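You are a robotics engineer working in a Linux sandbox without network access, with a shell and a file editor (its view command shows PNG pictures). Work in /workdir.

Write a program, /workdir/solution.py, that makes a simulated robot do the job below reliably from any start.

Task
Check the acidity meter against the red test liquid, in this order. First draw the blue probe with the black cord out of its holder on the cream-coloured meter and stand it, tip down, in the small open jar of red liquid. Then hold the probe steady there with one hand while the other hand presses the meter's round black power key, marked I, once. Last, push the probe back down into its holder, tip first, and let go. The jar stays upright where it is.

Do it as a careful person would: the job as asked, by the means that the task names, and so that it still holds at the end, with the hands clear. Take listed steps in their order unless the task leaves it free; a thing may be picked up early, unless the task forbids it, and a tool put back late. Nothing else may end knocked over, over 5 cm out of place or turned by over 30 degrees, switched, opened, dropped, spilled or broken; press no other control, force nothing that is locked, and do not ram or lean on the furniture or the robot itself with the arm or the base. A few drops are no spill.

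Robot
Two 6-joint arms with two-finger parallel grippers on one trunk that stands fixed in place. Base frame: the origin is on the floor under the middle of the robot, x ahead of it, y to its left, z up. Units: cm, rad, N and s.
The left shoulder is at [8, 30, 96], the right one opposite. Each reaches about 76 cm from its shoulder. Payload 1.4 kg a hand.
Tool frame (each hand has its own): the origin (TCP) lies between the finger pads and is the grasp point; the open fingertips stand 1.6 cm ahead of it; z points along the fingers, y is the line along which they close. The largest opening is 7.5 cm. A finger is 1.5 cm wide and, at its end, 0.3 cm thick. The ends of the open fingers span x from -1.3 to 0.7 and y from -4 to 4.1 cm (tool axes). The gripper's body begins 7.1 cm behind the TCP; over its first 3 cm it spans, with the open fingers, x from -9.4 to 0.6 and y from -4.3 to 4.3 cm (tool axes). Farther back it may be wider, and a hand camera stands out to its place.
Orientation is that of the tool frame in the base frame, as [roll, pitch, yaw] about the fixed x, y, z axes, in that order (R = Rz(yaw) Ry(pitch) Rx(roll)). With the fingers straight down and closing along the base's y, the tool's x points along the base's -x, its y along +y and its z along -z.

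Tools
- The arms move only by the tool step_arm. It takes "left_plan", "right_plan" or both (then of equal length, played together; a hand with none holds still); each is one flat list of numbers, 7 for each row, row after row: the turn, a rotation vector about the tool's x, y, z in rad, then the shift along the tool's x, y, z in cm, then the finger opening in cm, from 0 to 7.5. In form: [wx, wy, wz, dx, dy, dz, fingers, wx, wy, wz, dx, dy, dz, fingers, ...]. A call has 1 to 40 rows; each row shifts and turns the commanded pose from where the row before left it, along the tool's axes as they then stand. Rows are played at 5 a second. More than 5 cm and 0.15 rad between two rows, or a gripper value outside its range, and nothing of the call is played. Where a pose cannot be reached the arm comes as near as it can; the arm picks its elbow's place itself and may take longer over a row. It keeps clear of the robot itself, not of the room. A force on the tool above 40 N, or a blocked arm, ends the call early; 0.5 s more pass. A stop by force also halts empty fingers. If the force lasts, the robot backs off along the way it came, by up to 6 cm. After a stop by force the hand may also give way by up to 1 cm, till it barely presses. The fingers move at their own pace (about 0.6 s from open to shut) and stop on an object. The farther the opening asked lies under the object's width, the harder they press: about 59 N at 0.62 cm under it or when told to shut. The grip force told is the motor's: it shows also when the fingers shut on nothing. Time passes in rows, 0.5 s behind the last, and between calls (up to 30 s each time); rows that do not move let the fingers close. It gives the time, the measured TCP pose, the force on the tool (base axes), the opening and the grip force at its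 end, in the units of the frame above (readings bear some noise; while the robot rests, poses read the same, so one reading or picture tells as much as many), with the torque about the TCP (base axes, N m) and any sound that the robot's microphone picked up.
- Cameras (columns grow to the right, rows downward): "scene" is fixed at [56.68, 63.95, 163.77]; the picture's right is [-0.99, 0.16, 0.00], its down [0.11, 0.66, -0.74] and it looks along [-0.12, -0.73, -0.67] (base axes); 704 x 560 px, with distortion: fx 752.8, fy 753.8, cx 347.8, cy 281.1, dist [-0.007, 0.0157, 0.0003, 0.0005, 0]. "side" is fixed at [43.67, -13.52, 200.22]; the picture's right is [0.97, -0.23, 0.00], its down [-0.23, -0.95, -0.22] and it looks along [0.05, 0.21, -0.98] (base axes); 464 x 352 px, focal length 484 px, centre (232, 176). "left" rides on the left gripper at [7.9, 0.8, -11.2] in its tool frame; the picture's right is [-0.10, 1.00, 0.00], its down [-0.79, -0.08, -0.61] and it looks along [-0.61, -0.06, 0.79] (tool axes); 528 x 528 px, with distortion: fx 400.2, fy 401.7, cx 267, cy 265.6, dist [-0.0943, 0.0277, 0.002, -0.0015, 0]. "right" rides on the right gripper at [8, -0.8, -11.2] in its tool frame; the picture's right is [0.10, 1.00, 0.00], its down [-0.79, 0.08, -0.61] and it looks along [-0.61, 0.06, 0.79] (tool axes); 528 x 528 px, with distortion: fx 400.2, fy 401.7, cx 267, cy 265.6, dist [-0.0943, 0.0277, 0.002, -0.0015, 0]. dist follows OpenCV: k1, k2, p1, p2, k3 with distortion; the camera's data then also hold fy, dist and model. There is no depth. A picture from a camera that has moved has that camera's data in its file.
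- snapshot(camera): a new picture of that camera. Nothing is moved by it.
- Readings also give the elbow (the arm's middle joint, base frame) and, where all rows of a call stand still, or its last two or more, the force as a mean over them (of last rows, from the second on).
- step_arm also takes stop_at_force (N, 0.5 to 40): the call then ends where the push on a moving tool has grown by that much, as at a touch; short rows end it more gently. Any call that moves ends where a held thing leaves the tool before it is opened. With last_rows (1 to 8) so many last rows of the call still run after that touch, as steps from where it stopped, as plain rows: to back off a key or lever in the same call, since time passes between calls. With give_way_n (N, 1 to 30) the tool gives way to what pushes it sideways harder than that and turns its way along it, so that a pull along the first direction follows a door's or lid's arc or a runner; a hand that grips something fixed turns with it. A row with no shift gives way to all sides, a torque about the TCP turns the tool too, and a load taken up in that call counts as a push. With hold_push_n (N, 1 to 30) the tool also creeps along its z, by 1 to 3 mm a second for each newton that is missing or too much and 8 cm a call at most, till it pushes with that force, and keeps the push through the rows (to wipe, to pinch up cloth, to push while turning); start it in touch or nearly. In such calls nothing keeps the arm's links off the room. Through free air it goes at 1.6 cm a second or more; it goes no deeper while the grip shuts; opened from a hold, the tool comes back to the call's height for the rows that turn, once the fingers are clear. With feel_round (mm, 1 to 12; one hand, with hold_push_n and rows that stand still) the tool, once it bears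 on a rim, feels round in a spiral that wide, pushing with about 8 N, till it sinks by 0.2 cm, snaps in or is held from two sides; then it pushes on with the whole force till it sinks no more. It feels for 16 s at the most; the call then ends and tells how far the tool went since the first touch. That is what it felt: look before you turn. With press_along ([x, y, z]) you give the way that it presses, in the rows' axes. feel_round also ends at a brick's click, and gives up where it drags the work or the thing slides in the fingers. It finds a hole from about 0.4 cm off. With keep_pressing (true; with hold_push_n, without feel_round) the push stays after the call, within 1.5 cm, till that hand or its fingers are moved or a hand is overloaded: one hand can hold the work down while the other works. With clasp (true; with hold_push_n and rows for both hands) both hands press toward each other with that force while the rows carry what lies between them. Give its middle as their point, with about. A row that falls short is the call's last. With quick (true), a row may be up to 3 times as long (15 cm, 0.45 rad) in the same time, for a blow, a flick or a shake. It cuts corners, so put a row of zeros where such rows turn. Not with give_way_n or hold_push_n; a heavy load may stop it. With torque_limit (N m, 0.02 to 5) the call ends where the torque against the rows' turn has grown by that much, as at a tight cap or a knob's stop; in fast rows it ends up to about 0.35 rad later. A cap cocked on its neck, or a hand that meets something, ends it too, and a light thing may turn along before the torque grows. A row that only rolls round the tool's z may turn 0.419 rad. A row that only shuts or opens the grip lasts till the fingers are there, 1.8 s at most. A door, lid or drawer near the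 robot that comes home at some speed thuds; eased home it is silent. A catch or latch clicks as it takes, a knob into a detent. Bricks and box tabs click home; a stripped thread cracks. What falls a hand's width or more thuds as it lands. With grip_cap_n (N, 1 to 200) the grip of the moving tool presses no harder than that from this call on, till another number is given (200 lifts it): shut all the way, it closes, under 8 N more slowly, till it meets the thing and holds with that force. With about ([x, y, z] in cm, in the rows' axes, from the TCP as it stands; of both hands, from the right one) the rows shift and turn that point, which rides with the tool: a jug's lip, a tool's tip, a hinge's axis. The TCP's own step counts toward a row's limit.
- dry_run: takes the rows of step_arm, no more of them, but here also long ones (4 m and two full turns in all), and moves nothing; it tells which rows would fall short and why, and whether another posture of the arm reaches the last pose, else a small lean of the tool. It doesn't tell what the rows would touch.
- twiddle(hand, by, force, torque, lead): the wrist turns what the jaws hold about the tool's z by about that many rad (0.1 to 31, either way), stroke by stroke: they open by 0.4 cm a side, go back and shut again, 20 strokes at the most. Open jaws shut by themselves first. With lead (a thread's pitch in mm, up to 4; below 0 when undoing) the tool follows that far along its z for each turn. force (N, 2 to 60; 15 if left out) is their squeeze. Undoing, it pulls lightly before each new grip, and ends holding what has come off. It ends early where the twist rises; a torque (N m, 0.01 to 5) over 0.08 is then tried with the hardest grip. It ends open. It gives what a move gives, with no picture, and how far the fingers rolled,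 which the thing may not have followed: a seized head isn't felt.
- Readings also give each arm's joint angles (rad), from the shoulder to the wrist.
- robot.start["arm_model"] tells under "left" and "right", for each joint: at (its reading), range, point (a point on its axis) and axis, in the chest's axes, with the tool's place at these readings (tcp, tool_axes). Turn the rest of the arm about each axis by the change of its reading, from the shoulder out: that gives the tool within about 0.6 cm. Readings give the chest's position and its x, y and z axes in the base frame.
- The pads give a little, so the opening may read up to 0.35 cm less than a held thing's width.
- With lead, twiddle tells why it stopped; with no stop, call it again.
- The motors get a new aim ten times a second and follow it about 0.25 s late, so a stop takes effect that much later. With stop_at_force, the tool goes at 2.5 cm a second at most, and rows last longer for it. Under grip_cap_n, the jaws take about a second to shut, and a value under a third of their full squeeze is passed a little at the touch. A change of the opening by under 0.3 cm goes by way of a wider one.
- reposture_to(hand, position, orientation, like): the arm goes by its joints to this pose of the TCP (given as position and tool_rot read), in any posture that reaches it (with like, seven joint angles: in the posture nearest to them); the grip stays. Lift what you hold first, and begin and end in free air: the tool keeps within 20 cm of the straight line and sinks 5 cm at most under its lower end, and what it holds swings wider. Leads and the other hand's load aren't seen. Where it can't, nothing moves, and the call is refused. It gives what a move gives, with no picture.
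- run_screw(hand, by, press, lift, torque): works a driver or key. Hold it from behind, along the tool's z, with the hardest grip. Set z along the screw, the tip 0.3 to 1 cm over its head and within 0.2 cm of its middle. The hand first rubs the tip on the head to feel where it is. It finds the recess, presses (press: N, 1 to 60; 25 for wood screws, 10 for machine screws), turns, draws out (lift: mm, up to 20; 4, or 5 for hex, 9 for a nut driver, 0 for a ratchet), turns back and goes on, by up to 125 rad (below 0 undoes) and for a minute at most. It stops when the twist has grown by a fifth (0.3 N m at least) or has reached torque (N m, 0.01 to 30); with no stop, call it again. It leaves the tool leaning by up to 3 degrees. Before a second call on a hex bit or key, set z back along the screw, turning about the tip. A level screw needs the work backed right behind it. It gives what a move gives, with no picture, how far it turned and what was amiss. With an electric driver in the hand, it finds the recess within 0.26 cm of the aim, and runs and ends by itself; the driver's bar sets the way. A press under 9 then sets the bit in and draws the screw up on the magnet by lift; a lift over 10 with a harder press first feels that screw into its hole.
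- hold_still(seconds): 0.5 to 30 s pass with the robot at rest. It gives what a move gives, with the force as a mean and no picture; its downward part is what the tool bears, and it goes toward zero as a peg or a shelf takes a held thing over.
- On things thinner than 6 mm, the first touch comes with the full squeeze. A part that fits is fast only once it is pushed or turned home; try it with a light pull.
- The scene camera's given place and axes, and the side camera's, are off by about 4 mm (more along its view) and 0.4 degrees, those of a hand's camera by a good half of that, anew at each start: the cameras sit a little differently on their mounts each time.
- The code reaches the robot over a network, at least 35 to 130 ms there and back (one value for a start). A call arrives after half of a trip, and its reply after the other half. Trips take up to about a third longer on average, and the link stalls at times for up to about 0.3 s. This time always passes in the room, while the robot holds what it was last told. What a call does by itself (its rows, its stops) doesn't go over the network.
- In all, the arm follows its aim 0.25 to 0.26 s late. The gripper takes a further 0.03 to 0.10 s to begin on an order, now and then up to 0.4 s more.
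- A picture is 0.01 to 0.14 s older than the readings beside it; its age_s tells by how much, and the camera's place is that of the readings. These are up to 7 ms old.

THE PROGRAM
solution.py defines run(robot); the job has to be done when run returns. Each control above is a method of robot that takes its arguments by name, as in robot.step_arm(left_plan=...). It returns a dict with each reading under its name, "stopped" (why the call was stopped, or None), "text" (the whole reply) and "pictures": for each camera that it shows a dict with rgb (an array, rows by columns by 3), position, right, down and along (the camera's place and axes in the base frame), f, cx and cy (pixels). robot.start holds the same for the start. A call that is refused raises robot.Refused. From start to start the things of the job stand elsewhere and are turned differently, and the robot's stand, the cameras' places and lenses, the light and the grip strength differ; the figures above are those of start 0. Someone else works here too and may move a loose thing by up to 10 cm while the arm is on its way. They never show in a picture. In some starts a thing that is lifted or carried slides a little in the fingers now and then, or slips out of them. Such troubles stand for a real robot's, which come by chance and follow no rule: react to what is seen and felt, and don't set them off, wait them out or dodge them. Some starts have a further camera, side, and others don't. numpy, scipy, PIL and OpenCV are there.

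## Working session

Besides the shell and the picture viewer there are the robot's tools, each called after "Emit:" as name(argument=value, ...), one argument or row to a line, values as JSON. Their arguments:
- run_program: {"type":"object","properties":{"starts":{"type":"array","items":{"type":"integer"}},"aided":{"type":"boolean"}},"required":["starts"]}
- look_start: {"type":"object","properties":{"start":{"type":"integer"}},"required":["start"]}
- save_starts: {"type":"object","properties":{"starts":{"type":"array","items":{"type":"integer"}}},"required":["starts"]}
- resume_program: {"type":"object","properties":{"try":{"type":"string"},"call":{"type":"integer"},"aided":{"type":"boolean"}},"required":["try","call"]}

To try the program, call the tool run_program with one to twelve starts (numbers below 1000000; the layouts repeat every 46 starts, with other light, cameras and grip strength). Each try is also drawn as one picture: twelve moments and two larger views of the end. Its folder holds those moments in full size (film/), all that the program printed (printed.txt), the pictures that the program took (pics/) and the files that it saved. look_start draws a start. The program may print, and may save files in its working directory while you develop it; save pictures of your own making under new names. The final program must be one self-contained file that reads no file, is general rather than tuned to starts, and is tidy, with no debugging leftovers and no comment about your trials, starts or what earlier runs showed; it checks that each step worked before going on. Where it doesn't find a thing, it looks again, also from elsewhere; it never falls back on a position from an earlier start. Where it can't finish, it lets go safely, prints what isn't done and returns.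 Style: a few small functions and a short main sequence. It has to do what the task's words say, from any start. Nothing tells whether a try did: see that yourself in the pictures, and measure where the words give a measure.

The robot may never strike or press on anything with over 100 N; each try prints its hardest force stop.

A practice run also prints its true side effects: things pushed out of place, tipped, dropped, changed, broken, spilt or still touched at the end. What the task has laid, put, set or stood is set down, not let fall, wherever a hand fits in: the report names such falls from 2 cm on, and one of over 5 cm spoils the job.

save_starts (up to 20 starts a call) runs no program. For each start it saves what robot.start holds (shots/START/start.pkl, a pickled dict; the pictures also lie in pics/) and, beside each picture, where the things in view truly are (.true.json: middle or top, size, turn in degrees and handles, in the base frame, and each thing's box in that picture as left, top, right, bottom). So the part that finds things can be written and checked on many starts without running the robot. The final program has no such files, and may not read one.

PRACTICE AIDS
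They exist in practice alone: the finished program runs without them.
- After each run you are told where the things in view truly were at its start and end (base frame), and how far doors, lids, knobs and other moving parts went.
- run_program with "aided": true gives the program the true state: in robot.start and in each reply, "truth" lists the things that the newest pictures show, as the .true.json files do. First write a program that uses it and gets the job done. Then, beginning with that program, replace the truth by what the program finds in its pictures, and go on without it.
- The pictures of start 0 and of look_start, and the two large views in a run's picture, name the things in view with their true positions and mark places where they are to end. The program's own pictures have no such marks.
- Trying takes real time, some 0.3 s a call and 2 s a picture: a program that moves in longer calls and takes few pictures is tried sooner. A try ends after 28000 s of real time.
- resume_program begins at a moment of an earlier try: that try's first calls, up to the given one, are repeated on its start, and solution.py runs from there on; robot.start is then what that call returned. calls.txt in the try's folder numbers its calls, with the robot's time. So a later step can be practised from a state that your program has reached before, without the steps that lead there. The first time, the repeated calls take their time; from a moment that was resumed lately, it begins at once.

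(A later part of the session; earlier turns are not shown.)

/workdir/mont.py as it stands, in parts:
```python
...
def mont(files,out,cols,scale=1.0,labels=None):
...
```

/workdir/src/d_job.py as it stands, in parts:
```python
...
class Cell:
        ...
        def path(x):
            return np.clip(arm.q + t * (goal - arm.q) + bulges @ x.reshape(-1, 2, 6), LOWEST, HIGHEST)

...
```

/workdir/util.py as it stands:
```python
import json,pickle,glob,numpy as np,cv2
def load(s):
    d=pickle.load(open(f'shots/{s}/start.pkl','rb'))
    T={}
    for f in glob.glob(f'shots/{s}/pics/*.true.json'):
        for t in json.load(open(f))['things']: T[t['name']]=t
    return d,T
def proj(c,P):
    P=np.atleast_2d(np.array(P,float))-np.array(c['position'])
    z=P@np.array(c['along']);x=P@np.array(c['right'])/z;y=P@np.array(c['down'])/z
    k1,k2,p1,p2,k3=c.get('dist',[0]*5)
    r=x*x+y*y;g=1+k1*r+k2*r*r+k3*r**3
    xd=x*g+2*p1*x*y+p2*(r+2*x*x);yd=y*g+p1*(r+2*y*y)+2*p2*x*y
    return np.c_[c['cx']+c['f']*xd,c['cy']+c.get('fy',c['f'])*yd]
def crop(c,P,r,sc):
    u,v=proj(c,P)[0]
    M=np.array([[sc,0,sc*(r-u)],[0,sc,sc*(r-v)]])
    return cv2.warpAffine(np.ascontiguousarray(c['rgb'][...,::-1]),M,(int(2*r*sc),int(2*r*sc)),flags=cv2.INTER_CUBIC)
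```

```bash
cd /workdir; cat src/d_job.py; cat src/z_debug.py
```

```text
# ---------------------------------------------------------------- the work cell

# Boxes (least and greatest corner, in the meter's frame) that the arms keep out of: the bench, the meter
# and its holder, and room for what stands to the right, to the left and behind.
KEEP_OUT = np.array([[(-41, -150, -50), (90, 150, 0)], [(-1, -1, 0), (1, 1, HOLDER_RIM)],
                     [(-7, -13, 0), (7, -2, 3.3)], [(-2.5, -13, 0), (7, -2, 5.2)], [(1.5, -13, 0), (7, -2, 7)],
                     [(-11, -90, 0), (90, -18.5, 11)], [(-10, -90, 0), (90, -25, 20)],
                     [(-22, -90, 0), (90, -38, 30)], [(-35, -90, 0), (90, -50, 36)],
                     [(-11, 9, 0), (90, 90, 6)], [(-27, 38, 0), (90, 90, 10)], [(9, -90, 0), (90, 90, 25)]])
JAR_BALLS = np.array([(0, 0, z, 2.6) for z in (1.5, 3.7, 5.9)])


class Cell:
    """What is known of the bench, and moves of the arms that keep clear of it."""

    def __init__(self, robot):
        self.robot, self.left, self.right = robot, Arm(robot, 'left', 1), Arm(robot, 'right', -1)
        self.meter = self.jar = self.probe = None  # probe: its pose while no hand holds it
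        self.fixed = {name: None for name in ('scene', 'side') if name in robot.start['pictures']}

    def other(self, arm):
        return self.right if arm is self.left else self.left

    def clearance(self, arm, q, travelling):
        """The gap round each ball of an arm. The probe counts only while the arm travels."""
        balls, near = arm.balls(q, travelling), [self.other(arm).balls(laden=True) + (0, 0, 0, 0.7)]
        if self.jar is not None:
            near.append(place_balls(self.jar, JAR_BALLS))
        if travelling and self.probe is not None:
            near.append(place_balls(self.probe, PROBE_BALLS))
        near, centres = np.vstack(near), balls[..., :3].reshape(-1, 3)
        local, gaps = apply(np.linalg.inv(self.meter), centres), (cdist(centres, near[:, :3]) - near[:, 3]).min(1)
        for low, high in KEEP_OUT:
            gaps = np.minimum(gaps, np.linalg.norm(local - local.clip(low, high), axis=1))
        return gaps.reshape(balls.shape[:-1]) - balls[..., 3]

    def choose(self, arm, poses, spread, wish=lambda x: 0, travelling=False):
        """The offsets x within +-spread whose tool poses(x) are best reached and clear, and their cost."""
        def rate(x):
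            q, spare = arm.joints(poses(x))
            gaps = self.clearance(arm, q, travelling)
            tight = (np.maximum(0, 3.5 + 1.5 * travelling - gaps) ** 2).sum(-1) + 8 * np.maximum(0, 1.5 - spare) ** 2
            barred = np.maximum(0, np.maximum(0.4 - gaps.min(-1), -spare)).max(-1)
            return tight.max(-1) + 300 * barred + 2 * ((x / spread) ** 2).sum(-1) + wish(x), barred
        spread = np.array(spread) + 1e-6
        x = search(lambda x: rate(x)[0], spread, 400, 5)
        cost, barred = rate(x[None])
        if barred[0] > 0.2:
            raise Trouble(f'the {arm.name} arm has no room there')
        return poses(x[None])[0], x, cost[0]

    def travel(self, arm, goal):
        """Go to joint angles by a curve that keeps clear of everything."""
        t = np.linspace(0, 1, 21)[1:, None]
        bulges = np.hstack([t * (1 - t) ** 2, t ** 2 * (1 - t)]) * 6.75

        def path(x):
            return np.clip(arm.q + t * (goal - arm.q) + bulges @ x.reshape(-1, 2, 6), LOWEST, HIGHEST)

        def cost(x):
            gaps = self.clearance(arm, path(x), True)
            return (np.maximum(0, 4 - gaps) ** 3).sum((1, 2)) + 60 * (x ** 2).sum(1)
        x = np.zeros((1, 12))
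        if cost(x)[0] > 5:
            x = search(cost, np.array([0.3, 0.5, 0.5, 0.5, 0.3, 0.2] * 2), 200, 5)[None]
        gaps = self.clearance(arm, np.vstack([arm.q, path(x)[0]]), True).min(-1)
        if gaps.min() < min(0.3, gaps[0] - 0.2, gaps[-1] - 0.2):
            raise Trouble(f'the {arm.name} arm finds no free way')
        arm.follow(path(x)[0], 4 if arm.held is None else 2.5)

    def go(self, arm, tool):
        self.travel(arm, arm.joints(tool)[0])

    def rest(self, arm):
        if abs(arm.q - arm.home).max() > 0.1:
            self.travel(arm, arm.home)

    def watch(self, arm, points, aside=0.0):
        """Bring a hand's camera to where it sees the points; `aside` asks for another direction."""
        if arm.opening != WIDE:
            arm.fingers(WIDE)
        middle, far = points.mean(0), self.other(arm).balls()

        def poses(x):
            eye = (frame(middle) @ about(Z, arm.heading(middle) + x[:, 0]) @ about(Y, 0.45 + x[:, 1])
                   @ frame(np.outer(-28 - x[:, 2], X)))
            return (eye @ about(Z, x[:, 3]) @ pitched(0.35 + x[:, 4]) @ frame(-arm.mount[:3, 3]))[:, None]

        def unseen(x):
            tool = poses(x)[:, 0]
            into = np.linalg.inv(tool @ arm.mount)
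            rays, own = apply(into, points), arm.balls(arm.joints(tool)[0])[:, :-4]
            balls = np.concatenate([own, np.broadcast_to(far, (len(x),) + far.shape)], 1)
            centres = apply(into, balls[..., :3])
            along = np.einsum('npi,nbi->npb', unit(rays), centres).clip(0, np.linalg.norm(rays, axis=2)[..., None])
            miss = np.linalg.norm(along[..., None] * unit(rays)[:, :, None] - centres[:, None], axis=3)
            hidden = (balls[:, None, :, 3] + 0.3 - miss).max(2).clip(0, 1)
            outside = ((abs(rays[..., :2]).max(2) / rays[..., 2].clip(1) - 0.56) * 8).clip(0, 3)
            return 40 * (hidden + outside).mean(1) + 15 * (x[:, 0] - aside) ** 2 * bool(aside)
        self.go(arm, self.choose(arm, poses, [1.0, 0.4, 12, 0.4, 0.3], unseen, travelling=True)[0][0])

    def hand_view(self, arm):
        """A picture from a hand. Where it shows the meter, the arm is calibrated by it."""
        view, first = View(self.robot.snapshot(camera=arm.name)['pictures'][arm.name], 0.2), not arm.sightings
        arm.note(view.pose @ np.linalg.inv(arm.given_mount))
        view.pose = arm.tool() @ arm.mount
        if first:
            tool, (share,) = locate([view], FINGERS, arm.tool(), [0.8, 0.8, 0.8, 0, 0, 0])
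            if share > 0.6:
                arm.mount = np.linalg.inv(tool) @ view.pose
        if self.meter is not None and register(view, self.meter, *((2.5, 0.11) if first else (0.6, 0.025))):
            arm.calibrate(view.pose, apply(self.meter, CASE))
        return view

    def fixed_views(self):
        views = []
        for name, known in self.fixed.items():
            view = View(self.robot.snapshot(camera=name)['pictures'][name], 0.7)
            if known is not None:
                view.pose, view.doubt = known, 0.07
            views.append(view)
        return views

    def follow_meter(self, views):
        """Keep the meter's place up to date, and correct new fixed cameras by it."""
        sure = [view for view in views if view.doubt < 0.1]
        for shift, angle in ((0.5, 0.03), (12, 0.5)) if sure else ():
            meter, shares = locate(sure, METER, self.meter, [shift, shift, 0, 0, 0, angle], -7 * Y, int(1500 * shift))
            if shares.max() > SURE:
                if self.probe is not None and np.hypot(*(self.probe - self.meter)[:2, 3]) < 1:
                    self.probe = meter @ np.linalg.inv(self.meter) @ self.probe
                self.meter = meter
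                break
        for name, view in zip(self.fixed, views):
            if self.fixed[name] is None and register(view, self.meter, 1.2, 0.016):
                self.fixed[name] = view.pose

    def look(self, *arms):
        """New pictures from these hands and the fixed cameras; the places of meter and jar are kept up to date."""
        views = self.fixed_views()
        self.follow_meter(views)
        views = [self.hand_view(arm) for arm in arms] + views
        if self.jar is not None:
            jar = find_jar(views, self.jar, 12)
            self.jar_seen, self.jar = jar is not None, self.jar if jar is None else jar
        return views


# ---------------------------------------------------------------- the steps

def find_meter(views):
    fits = []
    for view in views:
        rough = locate([view], PROBE, frame((70, 0, BENCH + HOLDER_FLOOR)), [20, 35, 0, 0, 0, 0], count=20000)[0]
        fits.append(locate([view], METER, rough @ frame(-HOLDER_FLOOR * Z), [2, 2, 0, 0, 0, 1.0]))
        fits.append(locate([view], METER, frame((70, 0, BENCH)), [20, 35, 0, 0, 0, 0.8], -7 * Y, 40000))
    meter, (share,) = max(fits, key=lambda fit: fit[1][0])
    return meter if share > 0.5 else None


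def survey(cell):
    """Find the meter and the jar, and calibrate both arms on the meter."""
    for arm in (cell.left, cell.right):
        rise = max(0, BENCH + 12 - arm.reading[2, 3])
        arm.follow([arm.joints(frame((-0.3 * rise, 0, rise)) @ arm.reading)[0], arm.home], 4)
    cell.meter = find_meter(cell.fixed_views())
    if cell.meter is None:
        raise Trouble('the meter is not to be seen')
    cell.probe = cell.meter @ frame(HOLDER_FLOOR * Z)
    cell.jar = find_jar(cell.look(), cell.meter @ frame(-22 * X), 32)
    if cell.jar is None:
        raise Trouble('the jar is not to be seen')
    for arm in (cell.left, cell.right):
        for aside in (-0.3, 0.3):
            cell.watch(arm, apply(cell.meter, np.vstack([CASE, DISPLAY])), aside)
            cell.look(arm)
        if not arm.sightings:
            raise Trouble(f'the {arm.name} camera does not find the meter')
        cell.rest(arm)


def grip(spin, pitch, depth):
    """The tool's pose on the probe's cap, in the probe's frame; depth: the cap's place along the fingers."""
    return about(Z, spin) @ frame(GRIP * Z) @ pitched(pitch) @ frame(np.multiply.outer(-depth, Z))


def holder_path(cell, arm, spin, lean, depths):
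    """Probe poses at depths in the holder. It leans towards the arm by a share of the holder's play."""
    inside = np.maximum(depths, 0) / 2
    tilt = abs(lean[:, None]) * np.minimum(0.16, 0.22 / (inside + 0.01))
    return (frame(cell.meter[:3, 3] + np.outer(HOLDER_RIM - inside, Z)) @ about(Z, arm.heading(cell.meter[:3, 3]))
            @ about(Y, -tilt) @ about(Z, spin[:, None]) @ frame(np.outer(inside - depths, Z)))


DEPTHS = np.array([-1.3, 0.3, 1.8, 3.5, 5.3, HOLDER_RIM - HOLDER_FLOOR])


def choose_carrier(cell):
    """The hand that takes the probe out and back, and its grip. The left is best: the key is on the right."""
    options = []
    for arm, handicap in ((cell.left, 0), (cell.right, 14)):
        def poses(x):
            return holder_path(cell, arm, x[:, 0], x[:, 1], DEPTHS) @ grip(0, 0.2 + x[:, 2], 0.3 + x[:, 3])[:, None]
        try:
            _, x, cost = cell.choose(arm, poses, [0.6, 1, 0.45, 0.6])
            options.append((cost + handicap, arm, (0.2 + x[2], 0.3 + x[3])))
        except Trouble:
            pass
    if not options:
        raise Trouble('the holder is out of reach')
    return min(options, key=lambda option: option[0])[1:]


def see_probe(views, guess, spread, pivot):
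    """The probe's pose, from at least two pictures."""
    pose, shares = locate(views, PROBE, guess, spread, pivot * Z, 6000)
    if np.sort(shares)[-2] < 0.15 or shares.max() < 0.25:
        raise Trouble('the probe is not to be seen')
    return pose


def see_held(cell, arm, free=True):
    """Measure how the probe lies in the hand."""
    views = cell.look(arm, cell.other(arm))
    if arm.gap < 0.7:
        raise Trouble('the probe is not in the hand')
    pose = see_probe(views, arm.tool() @ arm.held, [1.2, 0.8, 2.5, 0.15, 0.35, 0], GRIP)
    if free:
        arm.held = np.linalg.inv(arm.tool()) @ pose
    return pose


def take(cell, arm, style):
    """Grasp the standing probe by its cap."""
    def plan():
        axis = cell.probe[:3, 2]
        probe = frame(cell.probe[:3, 3]) @ turn(unit(np.cross(Z, axis)) * np.arccos(axis[2].clip(-1, 1)))

        def poses(x):
            held = grip(arm.heading(probe[:3, 3]) + x[:, 0], *style)
            return (probe @ held)[:, None] @ frame(np.outer([-6, -3, 0], Z))
        return cell.choose(arm, poses, [1.0])[0]
    arm.fingers(AJAR)
    for _ in range(4):
        expected = apply(cell.probe, GRIP * Z)
        cell.go(arm, plan()[0])
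        views = cell.look(arm, cell.other(arm))
        views[0].doubt = 0.03
        cell.probe = see_probe(views, cell.probe, [1, 1, 0.6, 0.1, 0.1, 0], 4)
        if np.linalg.norm(apply(cell.probe, GRIP * Z) - expected) < 1.5:
            break
    on = plan()[-1]
    arm.glide(on)
    arm.level(0 * Z, on[2, 3])
    arm.fingers(0)
    if not 1.0 < arm.gap < 1.8:
        raise Trouble('the fingers missed the probe')
    arm.held, cell.probe = np.linalg.inv(grip(0, *style)), None


def let_go(cell, arm):
    cell.probe, arm.held = arm.tool() @ arm.held, None
    arm.fingers(AJAR)
    arm.glide(arm.tool() @ frame(-8 * Z))


def draw(cell, arm):
    """Draw the probe up out of its holder."""
    forward = (arm.tool() @ arm.held)[:3, 0]
    spin = np.arctan2(forward[1], forward[0]) - arm.heading(cell.meter[:3, 3])
    path = cell.choose(arm, lambda x: holder_path(cell, arm, spin + x[:, 0], x[:, 1], DEPTHS[::-1])
                       @ np.linalg.inv(arm.held), [0, 1])[0]
    arm.follow(arm.joints(path[1:])[0], 1.0)
    arm.level(arm.held[:3, 3], BENCH + HOLDER_RIM + 1.6, 0.6)
    if see_held(cell, arm)[2, 3] < BENCH + HOLDER_RIM + 0.2:
        raise Trouble('the probe has not come out of its holder')


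def jar_path(cell, arm, heights):
    """Tool poses that hold the probe in the jar's middle, its tip at these heights."""
    def poses(x):
        stand = (frame(cell.jar[:3, 3] + 3.5 * Z) @ about(Z, arm.heading(cell.jar[:3, 3]) + x[:, 0])
                 @ about(Y, x[:, 1]) @ frame(-3.5 * Z) @ np.linalg.inv(arm.held))
        return frame(np.outer(heights, Z)) @ stand[:, None]
    return cell.choose(arm, poses, [1.0, 0.18])[0]


def mast(place, top):
    """Points up a column, for a camera to keep in sight."""
    return place + np.array([(x, y, z) for z in np.linspace(0, top, 4) for x, y in ((1, 1), (-1, -1))])


def stand_in_jar(cell, arm):
    """Carry the probe over the jar and lower it to the jar's floor."""
    helper, heights = cell.other(arm), (JAR_RIM + 2, 5, JAR_FLOOR + 0.2)
    for _ in range(5):
        place = cell.jar[:3, 3]
        if np.linalg.norm((arm.tool() @ arm.held)[:2, 3] - place[:2]) > 3:
            cell.rest(helper)
        over = jar_path(cell, arm, heights)[0]
        cell.go(arm, over)
        arm.level(arm.held[:3, 3], BENCH + heights[0], 0.7)
        cell.watch(helper, mast(place, 15))
        tip = see_held(cell, arm)[:3, 3]
        if cell.jar_seen and np.linalg.norm((tip - cell.jar[:3, 3])[:2]) < 1.5:
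            break
    else:
        raise Trouble('the probe does not come over the jar')
    over, halfway, down = jar_path(cell, arm, heights)
    arm.follow(arm.joints(np.array([over, halfway, down]))[0], 0.9)
    arm.level(arm.held[:3, 3], BENCH + JAR_FLOOR - 0.2, 0.2)
    check_in_jar(cell, see_held(cell, arm, False))


def check_in_jar(cell, probe):
    tip = probe[:3, 3] - cell.jar[:3, 3]
    if np.hypot(*tip[:2]) > 2 or tip[2] > 1.6:
        raise Trouble('the probe does not stand in the jar')


def change_hands(cell, giver, taker, style):
    """Leave the probe standing in the jar and take it with the other hand."""
    let_go(cell, giver)
    cell.probe = see_probe(cell.look(giver, taker), cell.jar @ frame(JAR_FLOOR * Z), [1, 1, 0.4, 0.45, 0.45, 0], 3.5)
    check_in_jar(cell, cell.probe)
    take(cell, taker, style)
    over, down = jar_path(cell, taker, (JAR_FLOOR + 0.5, JAR_FLOOR - 0.2))
    taker.glide(over, 0.7)


def writing(cell, arm):
    """The share of the meter's display that is dark, as a hand's camera sees it."""
    cell.watch(arm, apply(cell.meter, np.vstack([CASE, DISPLAY])))
    view = cell.look(arm)[0]
    grid = np.stack(np.meshgrid(np.linspace(3.4, 6.1, 30), np.linspace(-6, 1, 70), 0), -1)[:, :, 0]
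    light = cv2.remap(view.tones['light'], view.project(cell.meter @ FACE, grid).astype('f4'), None, cv2.INTER_LINEAR)
    return np.mean(light < 0.65 * np.median(light))


def poke(cell, arm):
    """Press once on the power key with the shut fingers; tells whether it clicked."""
    corners = np.array([(x, y, 1.7) for x in (-0.2, 0.75) for y in (-0.2, 0.2)])

    def lowest(hand):
        weights = np.exp(-apply(hand, corners) @ (cell.meter @ FACE)[:3, 2] / 0.1)
        return weights @ corners / weights.sum(-1, keepdims=True)

    def poses(x):
        hand = about(Z, arm.heading(key) + x[:, 0]) @ pitched(0.75 + x[:, 1]) @ about(Z, x[:, 2])
        return frame(key + np.outer((5, 2, 0.9), Z)) @ (hand @ frame(-lowest(hand)))[:, None]
    arm.fingers(0)
    for _ in range(4):
        key = apply(cell.meter, FACE[:3, 3])
        far, near, _ = cell.choose(arm, poses, [0.9, 0.45, 0.9])[0]
        cell.go(arm, far)
        cell.look(arm)
        if np.linalg.norm(apply(cell.meter, FACE[:3, 3]) - key) < 0.4:
            break
    key, end = apply(cell.meter, FACE[:3, 3]), lowest(frame(axes=near[:3, :3]))
    arm.glide(near)
    arm.centre(end, key)
    clicked = False
    while not clicked and arm.strain() < 3.2:
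        height = apply(np.linalg.inv(cell.meter @ FACE) @ arm.tool(), end)[2]
        if height < -0.9:
            break
        clicked = 'click' in arm.lower(0.4 if height > 0.6 else 0.12)
        LOG('press', apply(np.linalg.inv(cell.meter @ FACE) @ arm.tool(), end), clicked, round(arm.strain(), 2))
    arm.lower(-7, rows=2)
    return clicked


def press_key(cell, arm):
    before = writing(cell, arm)
    for _ in range(3):
        clicked = poke(cell, arm)
        after = writing(cell, arm)
        LOG('display', before, after)
        if after > before + 0.04:
            cell.robot.hold_still(seconds=10)
            return
    raise Trouble('the power key does not answer')


def lift_from_jar(cell, arm):
    tip = (arm.tool() @ arm.held)[:3, 3]
    arm.glide(frame((BENCH + JAR_RIM + 2.5 - tip[2]) * Z) @ arm.tool())


def holder_plan(cell, arm):
    return cell.choose(arm, lambda x: holder_path(cell, arm, x[:, 0], x[:, 1], DEPTHS) @ np.linalg.inv(arm.held),
                       [0.5, 1])[0]


def in_holder(cell, probe):
    """How far the probe's axis is off the holder's at the rim, and how deep its tip lies under the rim."""
    tip, axis = probe[:3, 3] - apply(cell.meter, HOLDER_RIM * Z), probe[:3, 2]
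    return np.hypot(*(tip - axis * min(tip[2], 0) / axis[2])[:2]), -tip[2]


def line_up(cell, arm, aside):
    """Bring the probe's tip right over the holder's mouth."""
    helper, off, tilt = cell.other(arm), np.inf, 0
    for _ in range(8):
        if off > 2:
            cell.rest(helper)
            cell.go(arm, frame(1.5 * Z) @ holder_plan(cell, arm)[0])
            cell.watch(helper, np.vstack([apply(cell.meter, CASE), mast(cell.meter[:3, 3] + 8 * Z, 8)]), aside)
        elif off > 0.7 or tilt > 0.06:
            arm.glide(frame(1.5 * Z) @ over)
        else:
            arm.centre(arm.held[:3, 3], mouth, 0.08)
        arm.level(arm.held[:3, 3], BENCH + HOLDER_RIM + 1.0, 0.5)
        probe, over = see_held(cell, arm), holder_plan(cell, arm)[0]
        mouth = cell.meter[:3, 3] - 0.12 * unit(cell.meter[:3, 3] - arm.base)
        off, tilt = np.hypot(*(probe[:3, 3] - mouth)[:2]), np.linalg.norm(probe[:3, 2] - (over @ arm.held)[:3, 2])
        if off < 0.2 and tilt < 0.06:
            return arm.centre(arm.held[:3, 3], mouth, 0.12)
    if off > 0.4:
        raise Trouble('the probe does not come over its holder')


def put_back(cell, arm):
    """Carry the probe to its holder and push it down in."""
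    for aside in (0, -0.4, 0.4):
        line_up(cell, arm, aside)
        arm.level(arm.held[:3, 3], BENCH + HOLDER_RIM - 1.7)
        off, depth = in_holder(cell, see_held(cell, arm))
        LOG('inserted', off, depth)
        if off < 0.6 and depth > 0.8:
            break
        arm.level(arm.held[:3, 3], BENCH + HOLDER_RIM + 1.4)
    else:
        raise Trouble('the probe does not go into its holder')
    arm.follow(arm.joints(holder_plan(cell, arm)[3:])[0], 0.8)
    arm.level(arm.held[:3, 3], BENCH + HOLDER_FLOOR, 0.15)
    off, depth = in_holder(cell, see_held(cell, arm, False))
    LOG('home', off, depth)
    if off > 0.6 or depth < DEPTHS[-1] - 0.5:
        raise Trouble('the probe does not go home')
    let_go(cell, arm)
    cell.rest(arm)
    cell.rest(cell.other(arm))


def run(robot):
    cell = Cell(robot)
    survey(cell)
    carrier, style = choose_carrier(cell)
    cell.watch(cell.other(carrier), np.vstack([apply(cell.meter, CASE), mast(cell.meter[:3, 3] + 8 * Z, 8)]), 0.4 * carrier.side)
    take(cell, carrier, style)
    draw(cell, carrier)
    stand_in_jar(cell, carrier)
    if carrier is cell.right:
        change_hands(cell, cell.right, cell.left, (0.2, 0.3))
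    press_key(cell, cell.right)
    if carrier is cell.right:
        cell.watch(cell.right, mast(cell.jar[:3, 3], 13))
        change_hands(cell, cell.left, cell.right, style)
    lift_from_jar(cell, carrier)
    put_back(cell, carrier)

# ================================================================ practice logging
import pickle, time, traceback, functools
np.set_printoptions(precision=2, suppress=True, linewidth=200)
_log = open('log.txt', 'w'); _S = dict(depth=0, truth={}, O=None, cell=None, t=0, n=0, fits=[])
def LOG(*a): print(f"{_S['n']:3d} {_S['t']:5.0f}", '  ' * _S['depth'], *a, file=_log, flush=True)
class Proxy:
    def __init__(s, r): s.r = r; s.start = r.start; s.note(r.start)
    def note(s, rep):
        _S['t'] = rep.get('time_s', _S['t'])
        for t in rep.get('truth') or []:
            _S['truth'][t['name']] = t
            if _S['O'] is None and t['name'] == 'meter probe': _S['O'] = np.array(t['centre']) * (1, 1, 0) + (0, 0, 90)
        for l in rep.get('text', '').split('\n'):
            if any(w in l.lower() for w in ('sound', 'click', 'thud', 'beep', 'reach', 'stop', 'left the', 'slip', 'clear of')): LOG('TEXT', l[:300])
    def __getattr__(s, k):
        def f(*a, **kw):
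            _S['n'] += 1; rep = getattr(s.r, k)(*a, **kw); s.note(rep); return rep
        return f
def _rel(p): return p - _S['m0'] if 'm0' in _S else p
def _true(n):
    t = _S['truth'].get(n)
    return '' if t is None or _S['O'] is None else f"TRUE {np.array(t['centre']) - _S['O']} tilt {t.get('tilt')}"
def _wrap(owner, name, after=None, show=True):
    f = owner[name] if isinstance(owner, dict) else getattr(owner, name)
    @functools.wraps(f)
    def g(*a, **kw):
        if show: LOG(name, *[x.name for x in a if isinstance(x, Arm)])
        _S['depth'] += show
        try: r = f(*a, **kw)
        except Trouble as e:
            if not getattr(e, 'told', 0): LOG('TROUBLE', e); e.told = 1
            raise
        finally: _S['depth'] -= show
        if after: after(r, *a, **kw)
        return r
    owner.__setitem__(name, g) if isinstance(owner, dict) else setattr(owner, name, g)
def _located(r, views, shape, *a, **kw):
    if shape is PROBE and len(views) > 1: LOG('probe', _rel(apply(r[0], 7.5 * Z)), 'tip', _rel(r[0][:3, 3]), 'tilt', round(np.degrees(np.arccos(min(1, r[0][2, 2]))), 1), r[1], _true('meter probe'))
    if shape is FINGERS: LOG('fingers', r[1])
    _S['share'] = r[1]
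    if shape is JAR: _S['jshare'] = r[1]
def _yp(t): return np.degrees(Rotation.from_matrix(t[:3, :3]).as_euler('ZYZ')).round() - (0, 90, 0)
def _cal(r, arm, cam, marks):
    LOG('calib', arm.name, _S['share'], 'before', _S['pre'], np.degrees(arm.bias[:6]).round(1), arm.bias[6:])
_c0 = Arm.calibrate
def _c1(arm, cam, marks):
    _S['pre'] = apply(arm.tool() @ arm.mount @ np.linalg.inv(cam), marks.mean(0)) - marks.mean(0); _c0(arm, cam, marks)
Arm.calibrate = _c1
def _state(arm): return (_rel(arm.tool()[:3, 3] if arm.held is None else apply(arm.tool(), arm.held[:3, 3])), _yp(arm.tool()), 'lag', np.degrees(arm.aim - arm.q).round(1), 'gap', arm.gap)
def _played(r, arm, path, *a, **kw): LOG('  follow', arm.name[0], *_state(arm), 'err', (arm.tool() - arm.tool(path[-1]))[:3, 3])
def _steered(r, arm, joints, *a, **kw): LOG('   steer', arm.name[0], joints, *_state(arm))
def _fm(r, c, views):
    d = c.meter[:3, 3] - _S.setdefault('m0', c.meter[:3, 3].copy())
    if np.linalg.norm(d - _S.get('md', 0)) > 0.08: LOG('METER', d, round(float(np.degrees(np.arctan2(c.meter[1, 0], c.meter[0, 0]))), 1)); _S['md'] = d
_G = globals()
for _n in ('survey choose_carrier take let_go draw stand_in_jar change_hands press_key lift_from_jar put_back line_up poke rescue pick_up stow').split():
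    if _n in _G: _wrap(_G, _n)
_wrap(_G, 'locate', _located, False)
_wrap(_G, 'find_jar', lambda r, *a: LOG('jar', None if r is None else _rel(r[:3, 3])[:2], _S.get('jshare'), _true('red buffer jar')), False)
_wrap(Cell, '__init__', lambda r, c, *a: _S.update(cell=c), False)
_wrap(Cell, 'choose', lambda r, c, arm, *a, **k: LOG('  choose', arm.name[0], r[1], 'cost', round(r[2], 1), 'gap', c.clearance(arm, arm.joints(r[0])[0], False).min().round(1), 'spare', arm.joints(r[0])[1].min().round(1)), False)
_wrap(Cell, 'watch'); _wrap(Arm, 'calibrate', _cal, False); _wrap(Arm, 'follow', _played, False); _wrap(Arm, 'steer', _steered, False); _wrap(Cell, 'follow_meter', _fm, False)
_wrap(Arm, 'fingers', lambda r, arm, o: LOG('  gap', arm.name[0], arm.gap), False)
_run = run
def run(robot):
    try: _run(Proxy(robot))
    except Exception as e:
        LOG(traceback.format_exc()); print('EXC', repr(e)[:200])
```

```bash
cd /workdir; cat exp_key6_tail.py; cat mock.py; cat lg.sh
```

```text
def writing2(cell, arm):
    view = cell.hand_view(arm)
    grid = np.stack(np.meshgrid(np.linspace(3.4, 6.1, 30), np.linspace(-6, 1, 70), 0), -1)[:, :, 0]
    light = cv2.remap(view.tones['light'], view.project(cell.meter @ FACE, grid).astype('f4'), None, cv2.INTER_LINEAR)
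    return np.mean(light < 0.65 * np.median(light))


TIPS = np.array([(0.75, y, 1.7) for y in (1.25, -1.25)])
def run(robot):
    cell = Cell(robot); survey(cell); arm = cell.right
    arm.fingers(2.2); out = []; S = []
    def depth():
        k = [t for t in robot.snapshot(camera='right')['truth'] if t['name'] == 'meter power key']
        return round(100 * k[0]['now']) if k else '?'
    for n in range(11):
        face = cell.meter @ FACE; key = face[:3, 3]
        def poses(x):
            hand = about(Z, arm.heading(key) + x[:, 0]) @ pitched(0.5 + x[:, 1])
            nx, ny, _ = (face[:3, 2] @ hand[:, :3, :3]).T
            level = frame(key - 0.15 * face[:3, 2]) @ hand @ about(Z, np.arctan(ny / nx)) @ frame(-TIPS[0])
            raised = level @ frame(TIPS[1]) @ about(Z, 0.16 / np.hypot(nx, ny)) @ frame(-TIPS[1])
            return frame(np.outer((6, 1.2, 0.7), Z)) @ raised[:, None]
        (far, near, _), x, _ = cell.choose(arm, poses, [0.6, 0.25])
        if n == 0: cell.go(arm, far)
        else: arm.glide(far)
        cell.follow_meter(cell.fixed_views()[:1]); S.append(writing2(cell, arm))
        if n: out[-1] += ' ok' if (S[-1] > .04) != (S[-2] > .04) else ' XX'
        if n == 10: break
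        arm.glide(near); rest = apply(near, TIPS[1]) - 1.2 * Z; arm.centre(TIPS[1], rest)
        arm.lower(apply(arm.tool(), TIPS[1])[2] - rest[2] + 1.8)
        def tips(tool): return apply(np.linalg.inv(face) @ tool, TIPS).reshape(-1, 6)[:, [2, 4, 5]]
        def rock(by, rows=1): return 'click' in arm.steer([3, 4, 5], tips, [-by, 0, 0], rows)
        def rise(): return tips(arm.tool())[0] @ (1, 0, -1)
        where = lambda: apply(np.linalg.inv(cell.meter @ FACE) @ arm.tool(), TIPS).ravel()
        LOG('landed', where(), 'pitch', x + (0, .5)); r0 = rise()
        c = rock(r0 - 0.22, 4); k = 0
        while not c and k < 22: c = rock(0.015); k += 1
        d1, r1 = depth(), rise(); extra = (0.03, 0.045)[n % 2]
        rock(extra, 2); d2, r2 = depth(), rise(); LOG('pressed', where())
        rock(-0.35, 2); arm.lower(-5)
        out.append(f'{k} {100*r1:.0f}>{100*r2:.0f} d{d1}>{d2}')
    print(' | '.join(out))
import sys,time,os
from util import load
src=''.join(open(f'src/{p}.py').read() for p in['a_head','b_vision','c_arm','d_job'])
dbg=open('src/z_debug.py').read()
os.makedirs('mock',exist_ok=True)
def one(s,jar=None):
    G={};exec(src,G);np=G['np'];frame=G['frame'];Rot=G['Rotation'];Z=G['Z']
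    d,T=load(s);O=np.array(T['meter probe']['centre'])*[1,1,0]+[0,0,90];J=np.array(T['red buffer jar']['centre'])*[1,1,0]+[0,0,90]
    if jar is not None: J=J+jar
    class R:
        start=d
        def __init__(s): s.p={h:frame(d[h+'_position'],Rot.from_euler('xyz',d[h+'_tool_rot']).as_matrix()) for h in('left','right')};s.o={h:7.5 for h in s.p};s.t=0;s.n=0
        def rep(s):
            r=dict(stopped=None,text='',time_s=s.t,pictures=d['pictures'])
            for h,p in s.p.items(): r.update({h+'_position':p[:3,3],h+'_tool_rot':Rot.from_matrix(p[:3,:3]).as_euler('xyz'),h+'_opening':max(s.o[h],1.45),h+'_contact_force':0})
            return r
        def step_arm(s,**kw):
            for h in s.p:
                for r in np.reshape(kw.get(h+'_plan',[]),(-1,7)):
                    assert np.linalg.norm(r[:3])<.15 and np.linalg.norm(r[3:6])<5,r
                    s.p[h]=s.p[h]@frame(r[3:6],Rot.from_rotvec(r[:3]).as_matrix());s.o[h]=r[6];s.t+=.2
            s.t+=.5;return s.rep()
        def snapshot(s,camera): s.n+=1;return s.rep()
    G['FRICTION']=G['FRICTION']*0
    class V: doubt=0
    def hv(c,arm): arm.sightings=[1];c.robot.snapshot(camera=arm.name);return V()
    def fv(c): c.robot.snapshot(camera='scene');c.robot.snapshot(camera='side');return [V(),V()]
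    G['Cell'].hand_view=hv;G['Cell'].fixed_views=fv
    G['find_meter']=lambda v:frame(O);G['find_jar']=lambda *a:frame(J)
    def loc(views,shape,guess,spread,*a):
        if spread[3]>.4:
            w=O+[2,2,0]-J;w/=np.linalg.norm(w);guess=frame(J+[0,0,3.9])@G['turn'](np.cross(Z,w)*.35)@frame(-3.7*Z)
        return guess,np.ones(len(views))
    G['locate']=loc
    exec(dbg.replace("'log.txt'",f"'mock/{s}.txt'"),G)
    r=R();t=time.time();G['run'](r)
    L=open(f'mock/{s}.txt').read().split('\n');ch=[l for l in L if ' choose ' in l]
    print(s,O[:2],J[:2].round(1),'swap' if any('change_hands' in l for l in L) else '    ','t',round(r.t),'pics',r.n,'cpu',round(time.time()-t),'gap',min([float(l.split('gap')[1].split()[0]) for l in ch]+[9]),'cost',max([float(l.split('cost')[1].split()[0]) for l in ch]+[0]),[l.split('TROUBLE')[1] for l in L if 'TROUBLE' in l],flush=True)
if __name__=='__main__':
    for s in sys.argv[1:]: one(int(s))
#!/bin/bash
# brief log: lg.sh run [pattern-to-drop]
sed '/Traceback/,$d' runs/$1/log.txt | grep -vE "${2:-choose |calib|fingers|watch|  gap |jar \[}" | sed 's/  */ /g; s/\[ /[/g; s/ \]/]/g; s/ lag \[[^]]*\]//; s/ gap [0-9.]*$//; s/ gap [0-9.]* err/ e/' | cut -c1-150
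```

View /workdir/start0/pics/000_scene.png

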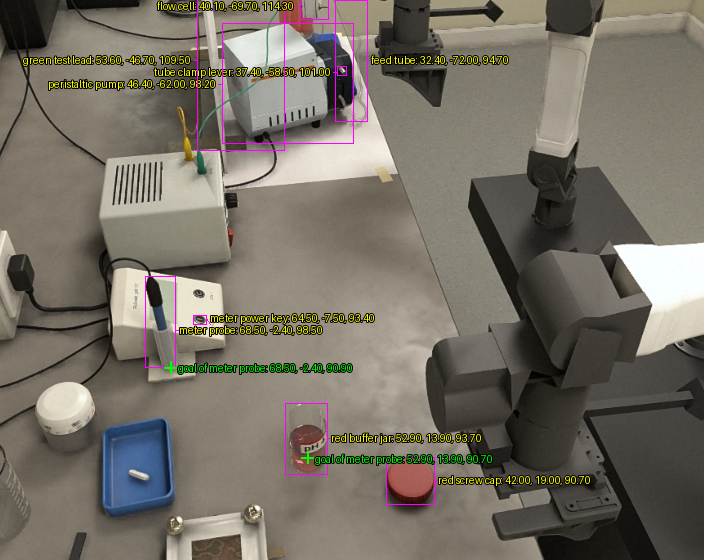

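```bash
cd /workdir; cat util.py t5.py mont.py; python - <<'E'
from util import load
import numpy as np
for s in range(46):
    d,T=load(s)
    O=np.array(T['meter probe']['centre']);J=np.array(T['red buffer jar']['centre'])
    print(s,O[:2].round(1),(J-O)[:2].round(1),'side' if 'side' in d['pictures'] else '-',end=' | ')
    if s%3==2: print()
d,T=load(0); print([(k,np.round(np.array(v.get('centre',v.get('top',[0,0,0])))-np.array(T['meter probe']['centre'])*[1,1,0]-[0,0,90],1).tolist()) for k,v in T.items()])
E
```

```text
import json,pickle,glob,numpy as np,cv2
def load(s):
    d=pickle.load(open(f'shots/{s}/start.pkl','rb'))
    T={}
    for f in glob.glob(f'shots/{s}/pics/*.true.json'):
        for t in json.load(open(f))['things']: T[t['name']]=t
    return d,T
def proj(c,P):
    P=np.atleast_2d(np.array(P,float))-np.array(c['position'])
    z=P@np.array(c['along']);x=P@np.array(c['right'])/z;y=P@np.array(c['down'])/z
    k1,k2,p1,p2,k3=c.get('dist',[0]*5)
    r=x*x+y*y;g=1+k1*r+k2*r*r+k3*r**3
    xd=x*g+2*p1*x*y+p2*(r+2*x*x);yd=y*g+p1*(r+2*y*y)+2*p2*x*y
    return np.c_[c['cx']+c['f']*xd,c['cy']+c.get('fy',c['f'])*yd]
def crop(c,P,r,sc):
    u,v=proj(c,P)[0]
    M=np.array([[sc,0,sc*(r-u)],[0,sc,sc*(r-v)]])
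    return cv2.warpAffine(np.ascontiguousarray(c['rgb'][...,::-1]),M,(int(2*r*sc),int(2*r*sc)),flags=cv2.INTER_CUBIC)
from t3 import *
import json
def pic(run,n):
    d=json.load(open(f'runs/{run}/pics/{n}.json')); d['rgb']=cv2.imread(f'runs/{run}/pics/{n}.png')[...,::-1].copy(); return d
if __name__=='__main__':
    d,T=load(0); print({k:v for k,v in T.items() if 'meter' in k})
import sys,cv2,numpy as np
def mont(files,out,cols,scale=1.0,labels=None):
    ims=[cv2.imread(f) if isinstance(f,str) else f for f in files]
    h=max(i.shape[0] for i in ims);w=max(i.shape[1] for i in ims)
    rows=(len(ims)+cols-1)//cols
    M=np.zeros((rows*h,cols*w,3),np.uint8)
    for k,i in enumerate(ims):
        i=i.copy()
        if labels: cv2.putText(i,str(labels[k]),(4,18),0,0.6,(0,255,255),2)
        M[k//cols*h:k//cols*h+i.shape[0],k%cols*w:k%cols*w+i.shape[1]]=i
    if scale!=1: M=cv2.resize(M,None,fx=scale,fy=scale,interpolation=cv2.INTER_AREA if scale<1 else cv2.INTER_CUBIC)
    cv2.imwrite(out,M)
if __name__=='__main__':
    mont(sys.argv[4:],sys.argv[1],int(sys.argv[2]),float(sys.argv[3]),[f.split('/')[-1] for f in sys.argv[4:]])
0 [68.5 -2.4] [-15.6  16.3] side | 1 [68.5  7.6] [-19.8  14.7] side | 2 [ 68.5 -12.4] [-21.7   1.8] side | 
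3 [78.5 -2.4] [-34.1   7.9] side | 4 [73.5 -7.4] [-12.9   5.5] side | 5 [78.5 -2.4] [-33.1   0.4] side | 
6 [ 68.5 -12.4] [-18.6  21.2] side | 7 [78.5 -2.4] [-29.2   8.6] side | 8 [73.5  2.6] [-30.   -0.7] side | 
9 [73.5 -7.4] [-16.    9.6] side | 10 [68.5 -7.4] [-18.7   7.2] side | 11 [73.5 -7.4] [-13.4   4.5] side | 
12 [68.5 -2.4] [-20.1   5.3] side | 13 [68.5  7.6] [-31.1  13.8] side | 14 [68.5 -2.4] [-14.6  -3.3] side | 
15 [ 68.5 -12.4] [-28.5  -1.4] side | 16 [73.5 -7.4] [-30.8  -1.5] side | 17 [73.5 -2.4] [-19.1   5.9] side | 
18 [ 68.5 -12.4] [-22.9  -4.4] side | 19 [68.5  7.6] [-13.8   7.5] side | 20 [68.5 -2.4] [-24.6  -1.3] side | 
21 [68.5 -2.4] [-14.5   8.8] side | 22 [73.5 -2.4] [-29.2   7.9] side | 23 [73.5 -7.4] [-29.3  12.5] side | 
24 [68.5  7.6] [-29.8   7.3] side | 25 [73.5 -7.4] [-22.2  -4.1] side | 26 [73.5 -2.4] [-16.4  17.7] side | 
27 [78.5 -2.4] [-33.9  15.3] side | 28 [68.5  7.6] [-23.5  -7.3] side | 29 [73.5 -7.4] [-32.8   1. ] side | 
30 [ 68.5 -12.4] [-19.   16.6] side | 31 [ 68.5 -12.4] [-13.   16.7] side | 32 [68.5  7.6] [-24.6   3.4] side | 
33 [68.5  2.6] [-12.7  12.7] side | 34 [68.5 -2.4] [-14.2  -3.3] side | 35 [73.5 -7.4] [-14.9  -0.4] side | 
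36 [68.5 -2.4] [-25.7  12.8] side | 37 [68.5 -2.4] [-22.8   5.5] side | 38 [68.5  7.6] [-20.5  -0.5] side | 
39 [68.5 -2.4] [-21.2   5.4] side | 40 [73.5 -7.4] [-33.4   0.9] side | 41 [ 68.5 -22.4] [-18.5  11.7] side | 
42 [73.5 -7.4] [-14.6  14.7] side | 43 [ 68.5 -12.4] [-14.3  17.2] side | 44 [68.5  7.6] [-20.7  -0.3] side | 
45 [73.5 -7.4] [-23.   11.8] side | [('meter probe', [0.0, 0.0, 8.5]), ('red buffer jar', [-15.6, 16.3, 3.7]), ('meter power key', [-4.0, -5.1, 3.4]), ('probe holder', [0.0, 0.0, 0.9]), ('tube clamp lever', [-31.1, -56.1, 11.0]), ('yellow screw cap', [-21.5, 42.4, 7.1]), ('red screw cap', [-26.5, 21.4, 0.7]), ('tube connector', [-33.8, -55.5, 0.7]), ('yellow buffer jar', [-21.5, 42.4, 3.7]), ('white screw cap', [-23.5, 52.4, 7.1]), ('sample jar', [-23.5, 52.4, 3.7]), ('peristaltic pump', [-22.1, -59.6, 8.2]), ('feed tube', [-36.1, -69.6, 4.7]), ('green test lead', [-14.9, -44.3, 19.5]), ('thumb nut', [-9.0, 32.4, 3.3]), ('flow cell', [-28.4, -67.3, 24.3])]
```

```bash
cd /workdir; ls runs | tail -5; tail -32 runs/024_start1/log.txt | cut -c1-170; python - <<'E'
from util import load
print([s for s in range(60) if 'side' not in load(s)[0]['pictures']])
E
```

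```text
023_start10
024_start1
024_start10
024_start41
024_start5
 47    87  TEXT heard: click
 47    87     steer r [3, 4, 5] [-4.8  -6.51  4.92] [ 9. 30. -4.] lag [-0.   0.8  0.3  0.5 -0.6 -0.4] gap 2.2
 49    88     steer r [3, 4, 5] [-4.78 -6.5   4.9 ] [ 9. 30. -5.] lag [-0.   0.6  0.5  0.4 -0.8 -0.6] gap 2.18
 50    88  pressed [ 0.04 -0.08 -0.18  0.59 -2.52 -0.19]
 51    88  Traceback (most recent call last):
  File "solution.py", line 977, in run
    try: _run(Proxy(robot))
         ~~~~^^^^^^^^^^^^^^
  File "solution.py", line 908, in run
    rock(-0.35, 2); arm.lower(-5)
    ~~~~^^^^^^^^^^
  File "solution.py", line 900, in rock
    def rock(by, rows=1): return 'click' in arm.steer([3, 4, 5], tips, [-by, 0, 0], rows)
                                            ~~~~~~~~~^^^^^^^^^^^^^^^^^^^^^^^^^^^^^^^^^^^^
  File "solution.py", line 940, in g
    try: r = f(*a, **kw)
             ~^^^^^^^^^^
  File "solution.py", line 378, in steer
    return self.send(self.aim + np.outer(np.arange(1, rows + 1) / rows, step))
           ~~~~~~~~~^^^^^^^^^^^^^^^^^^^^^^^^^^^^^^^^^^^^^^^^^^^^^^^^^^^^^^^^^^
  File "solution.py", line 347, in send
    reply = self.robot.step_arm(**{self.name + '_plan': np.ravel(rows[k:k + 40]).tolist()}, **options)
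  File "solution.py", line 928, in f
    _S['n'] += 1; rep = getattr(s.r, k)(*a, **kw); s.note(rep); return rep
                        ~~~~~~~~~~~~~~~^^^^^^^^^^
           ~~~~~~~~~~~~^^
Refused: row 1 steps farther than a row can; nothing moved

[]
```

```bash
cd /workdir; ls runs/024_start1/pics | grep png | tail -5; cat t3.py | head -20; cat > t10.py <<'E'
from t5 import *
import glob,os
from mont import mont
ims=[]
for s in (1,10,41):
    run=f'024_start{s}'; names=sorted(os.path.basename(f)[:-4] for f in glob.glob(f'runs/{run}/pics/*right.png'))[-3:]
    for n in names: ims.append(cv2.imread(f'runs/{run}/pics/{n}.png')[60:380,100:440])
mont(ims,'m.png',3,0.8)
E
python t10.py
```

```text
035_scene.png
036_side.png
037_right.png
059_right.png
062_right.png
import sys,time,pickle
exec(open('src/a_head.py').read()+open('src/b_vision.py').read())
from util import load,crop
from mont import mont
np.set_printoptions(precision=2,suppress=True,linewidth=160)
def show(v,pic,shape,pose,c,r=45,sc=4,tone=True):
    u=v.project(pose,np.array([c],float))[0];M=np.array([[sc,0,sc*(r-u[0])],[0,sc,sc*(r-u[1])]])
    im=np.ascontiguousarray(pic['rgb'][...,::-1]) if not tone else np.dstack([np.clip(v.tones[shape[3]]*2,0,255).astype('u1')]*3)
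    im=cv2.warpAffine(im,M,(int(2*r*sc),)*2,flags=cv2.INTER_CUBIC)
    P,N,_=v.edges(shape,pose)
    for a,b in zip(v.project(pose,P),v.project(pose,P+.15*N)):
        a=(a-u+r)*sc;b=(b-u+r)*sc;cv2.line(im,tuple(a.astype(int)),tuple(b.astype(int)),(0,255,0),1)
    return im
if __name__=='__main__':
  ims=[]
  for s in (0,5,8,9,16,24,32,40):
    d,T=load(s);v=View(d['pictures']['scene'],.5);J=frame(np.array(T['red buffer jar']['centre'])*[1,1,0]+[0,0,90])
    ims+=[show(v,d['pictures']['scene'],JAR,J,(0,0,2),35,4,t) for t in(0,1)]
    u=v.project(J,np.array([[0,0,1.5],[0,0,3.8],[6,0,0]])).round().astype(int);rgb=d['pictures']['scene']['rgb']
    c=v.project(frame(T['red screw cap']['centre']),np.array([[0,0,.7]])).round().astype(int)[0]
```

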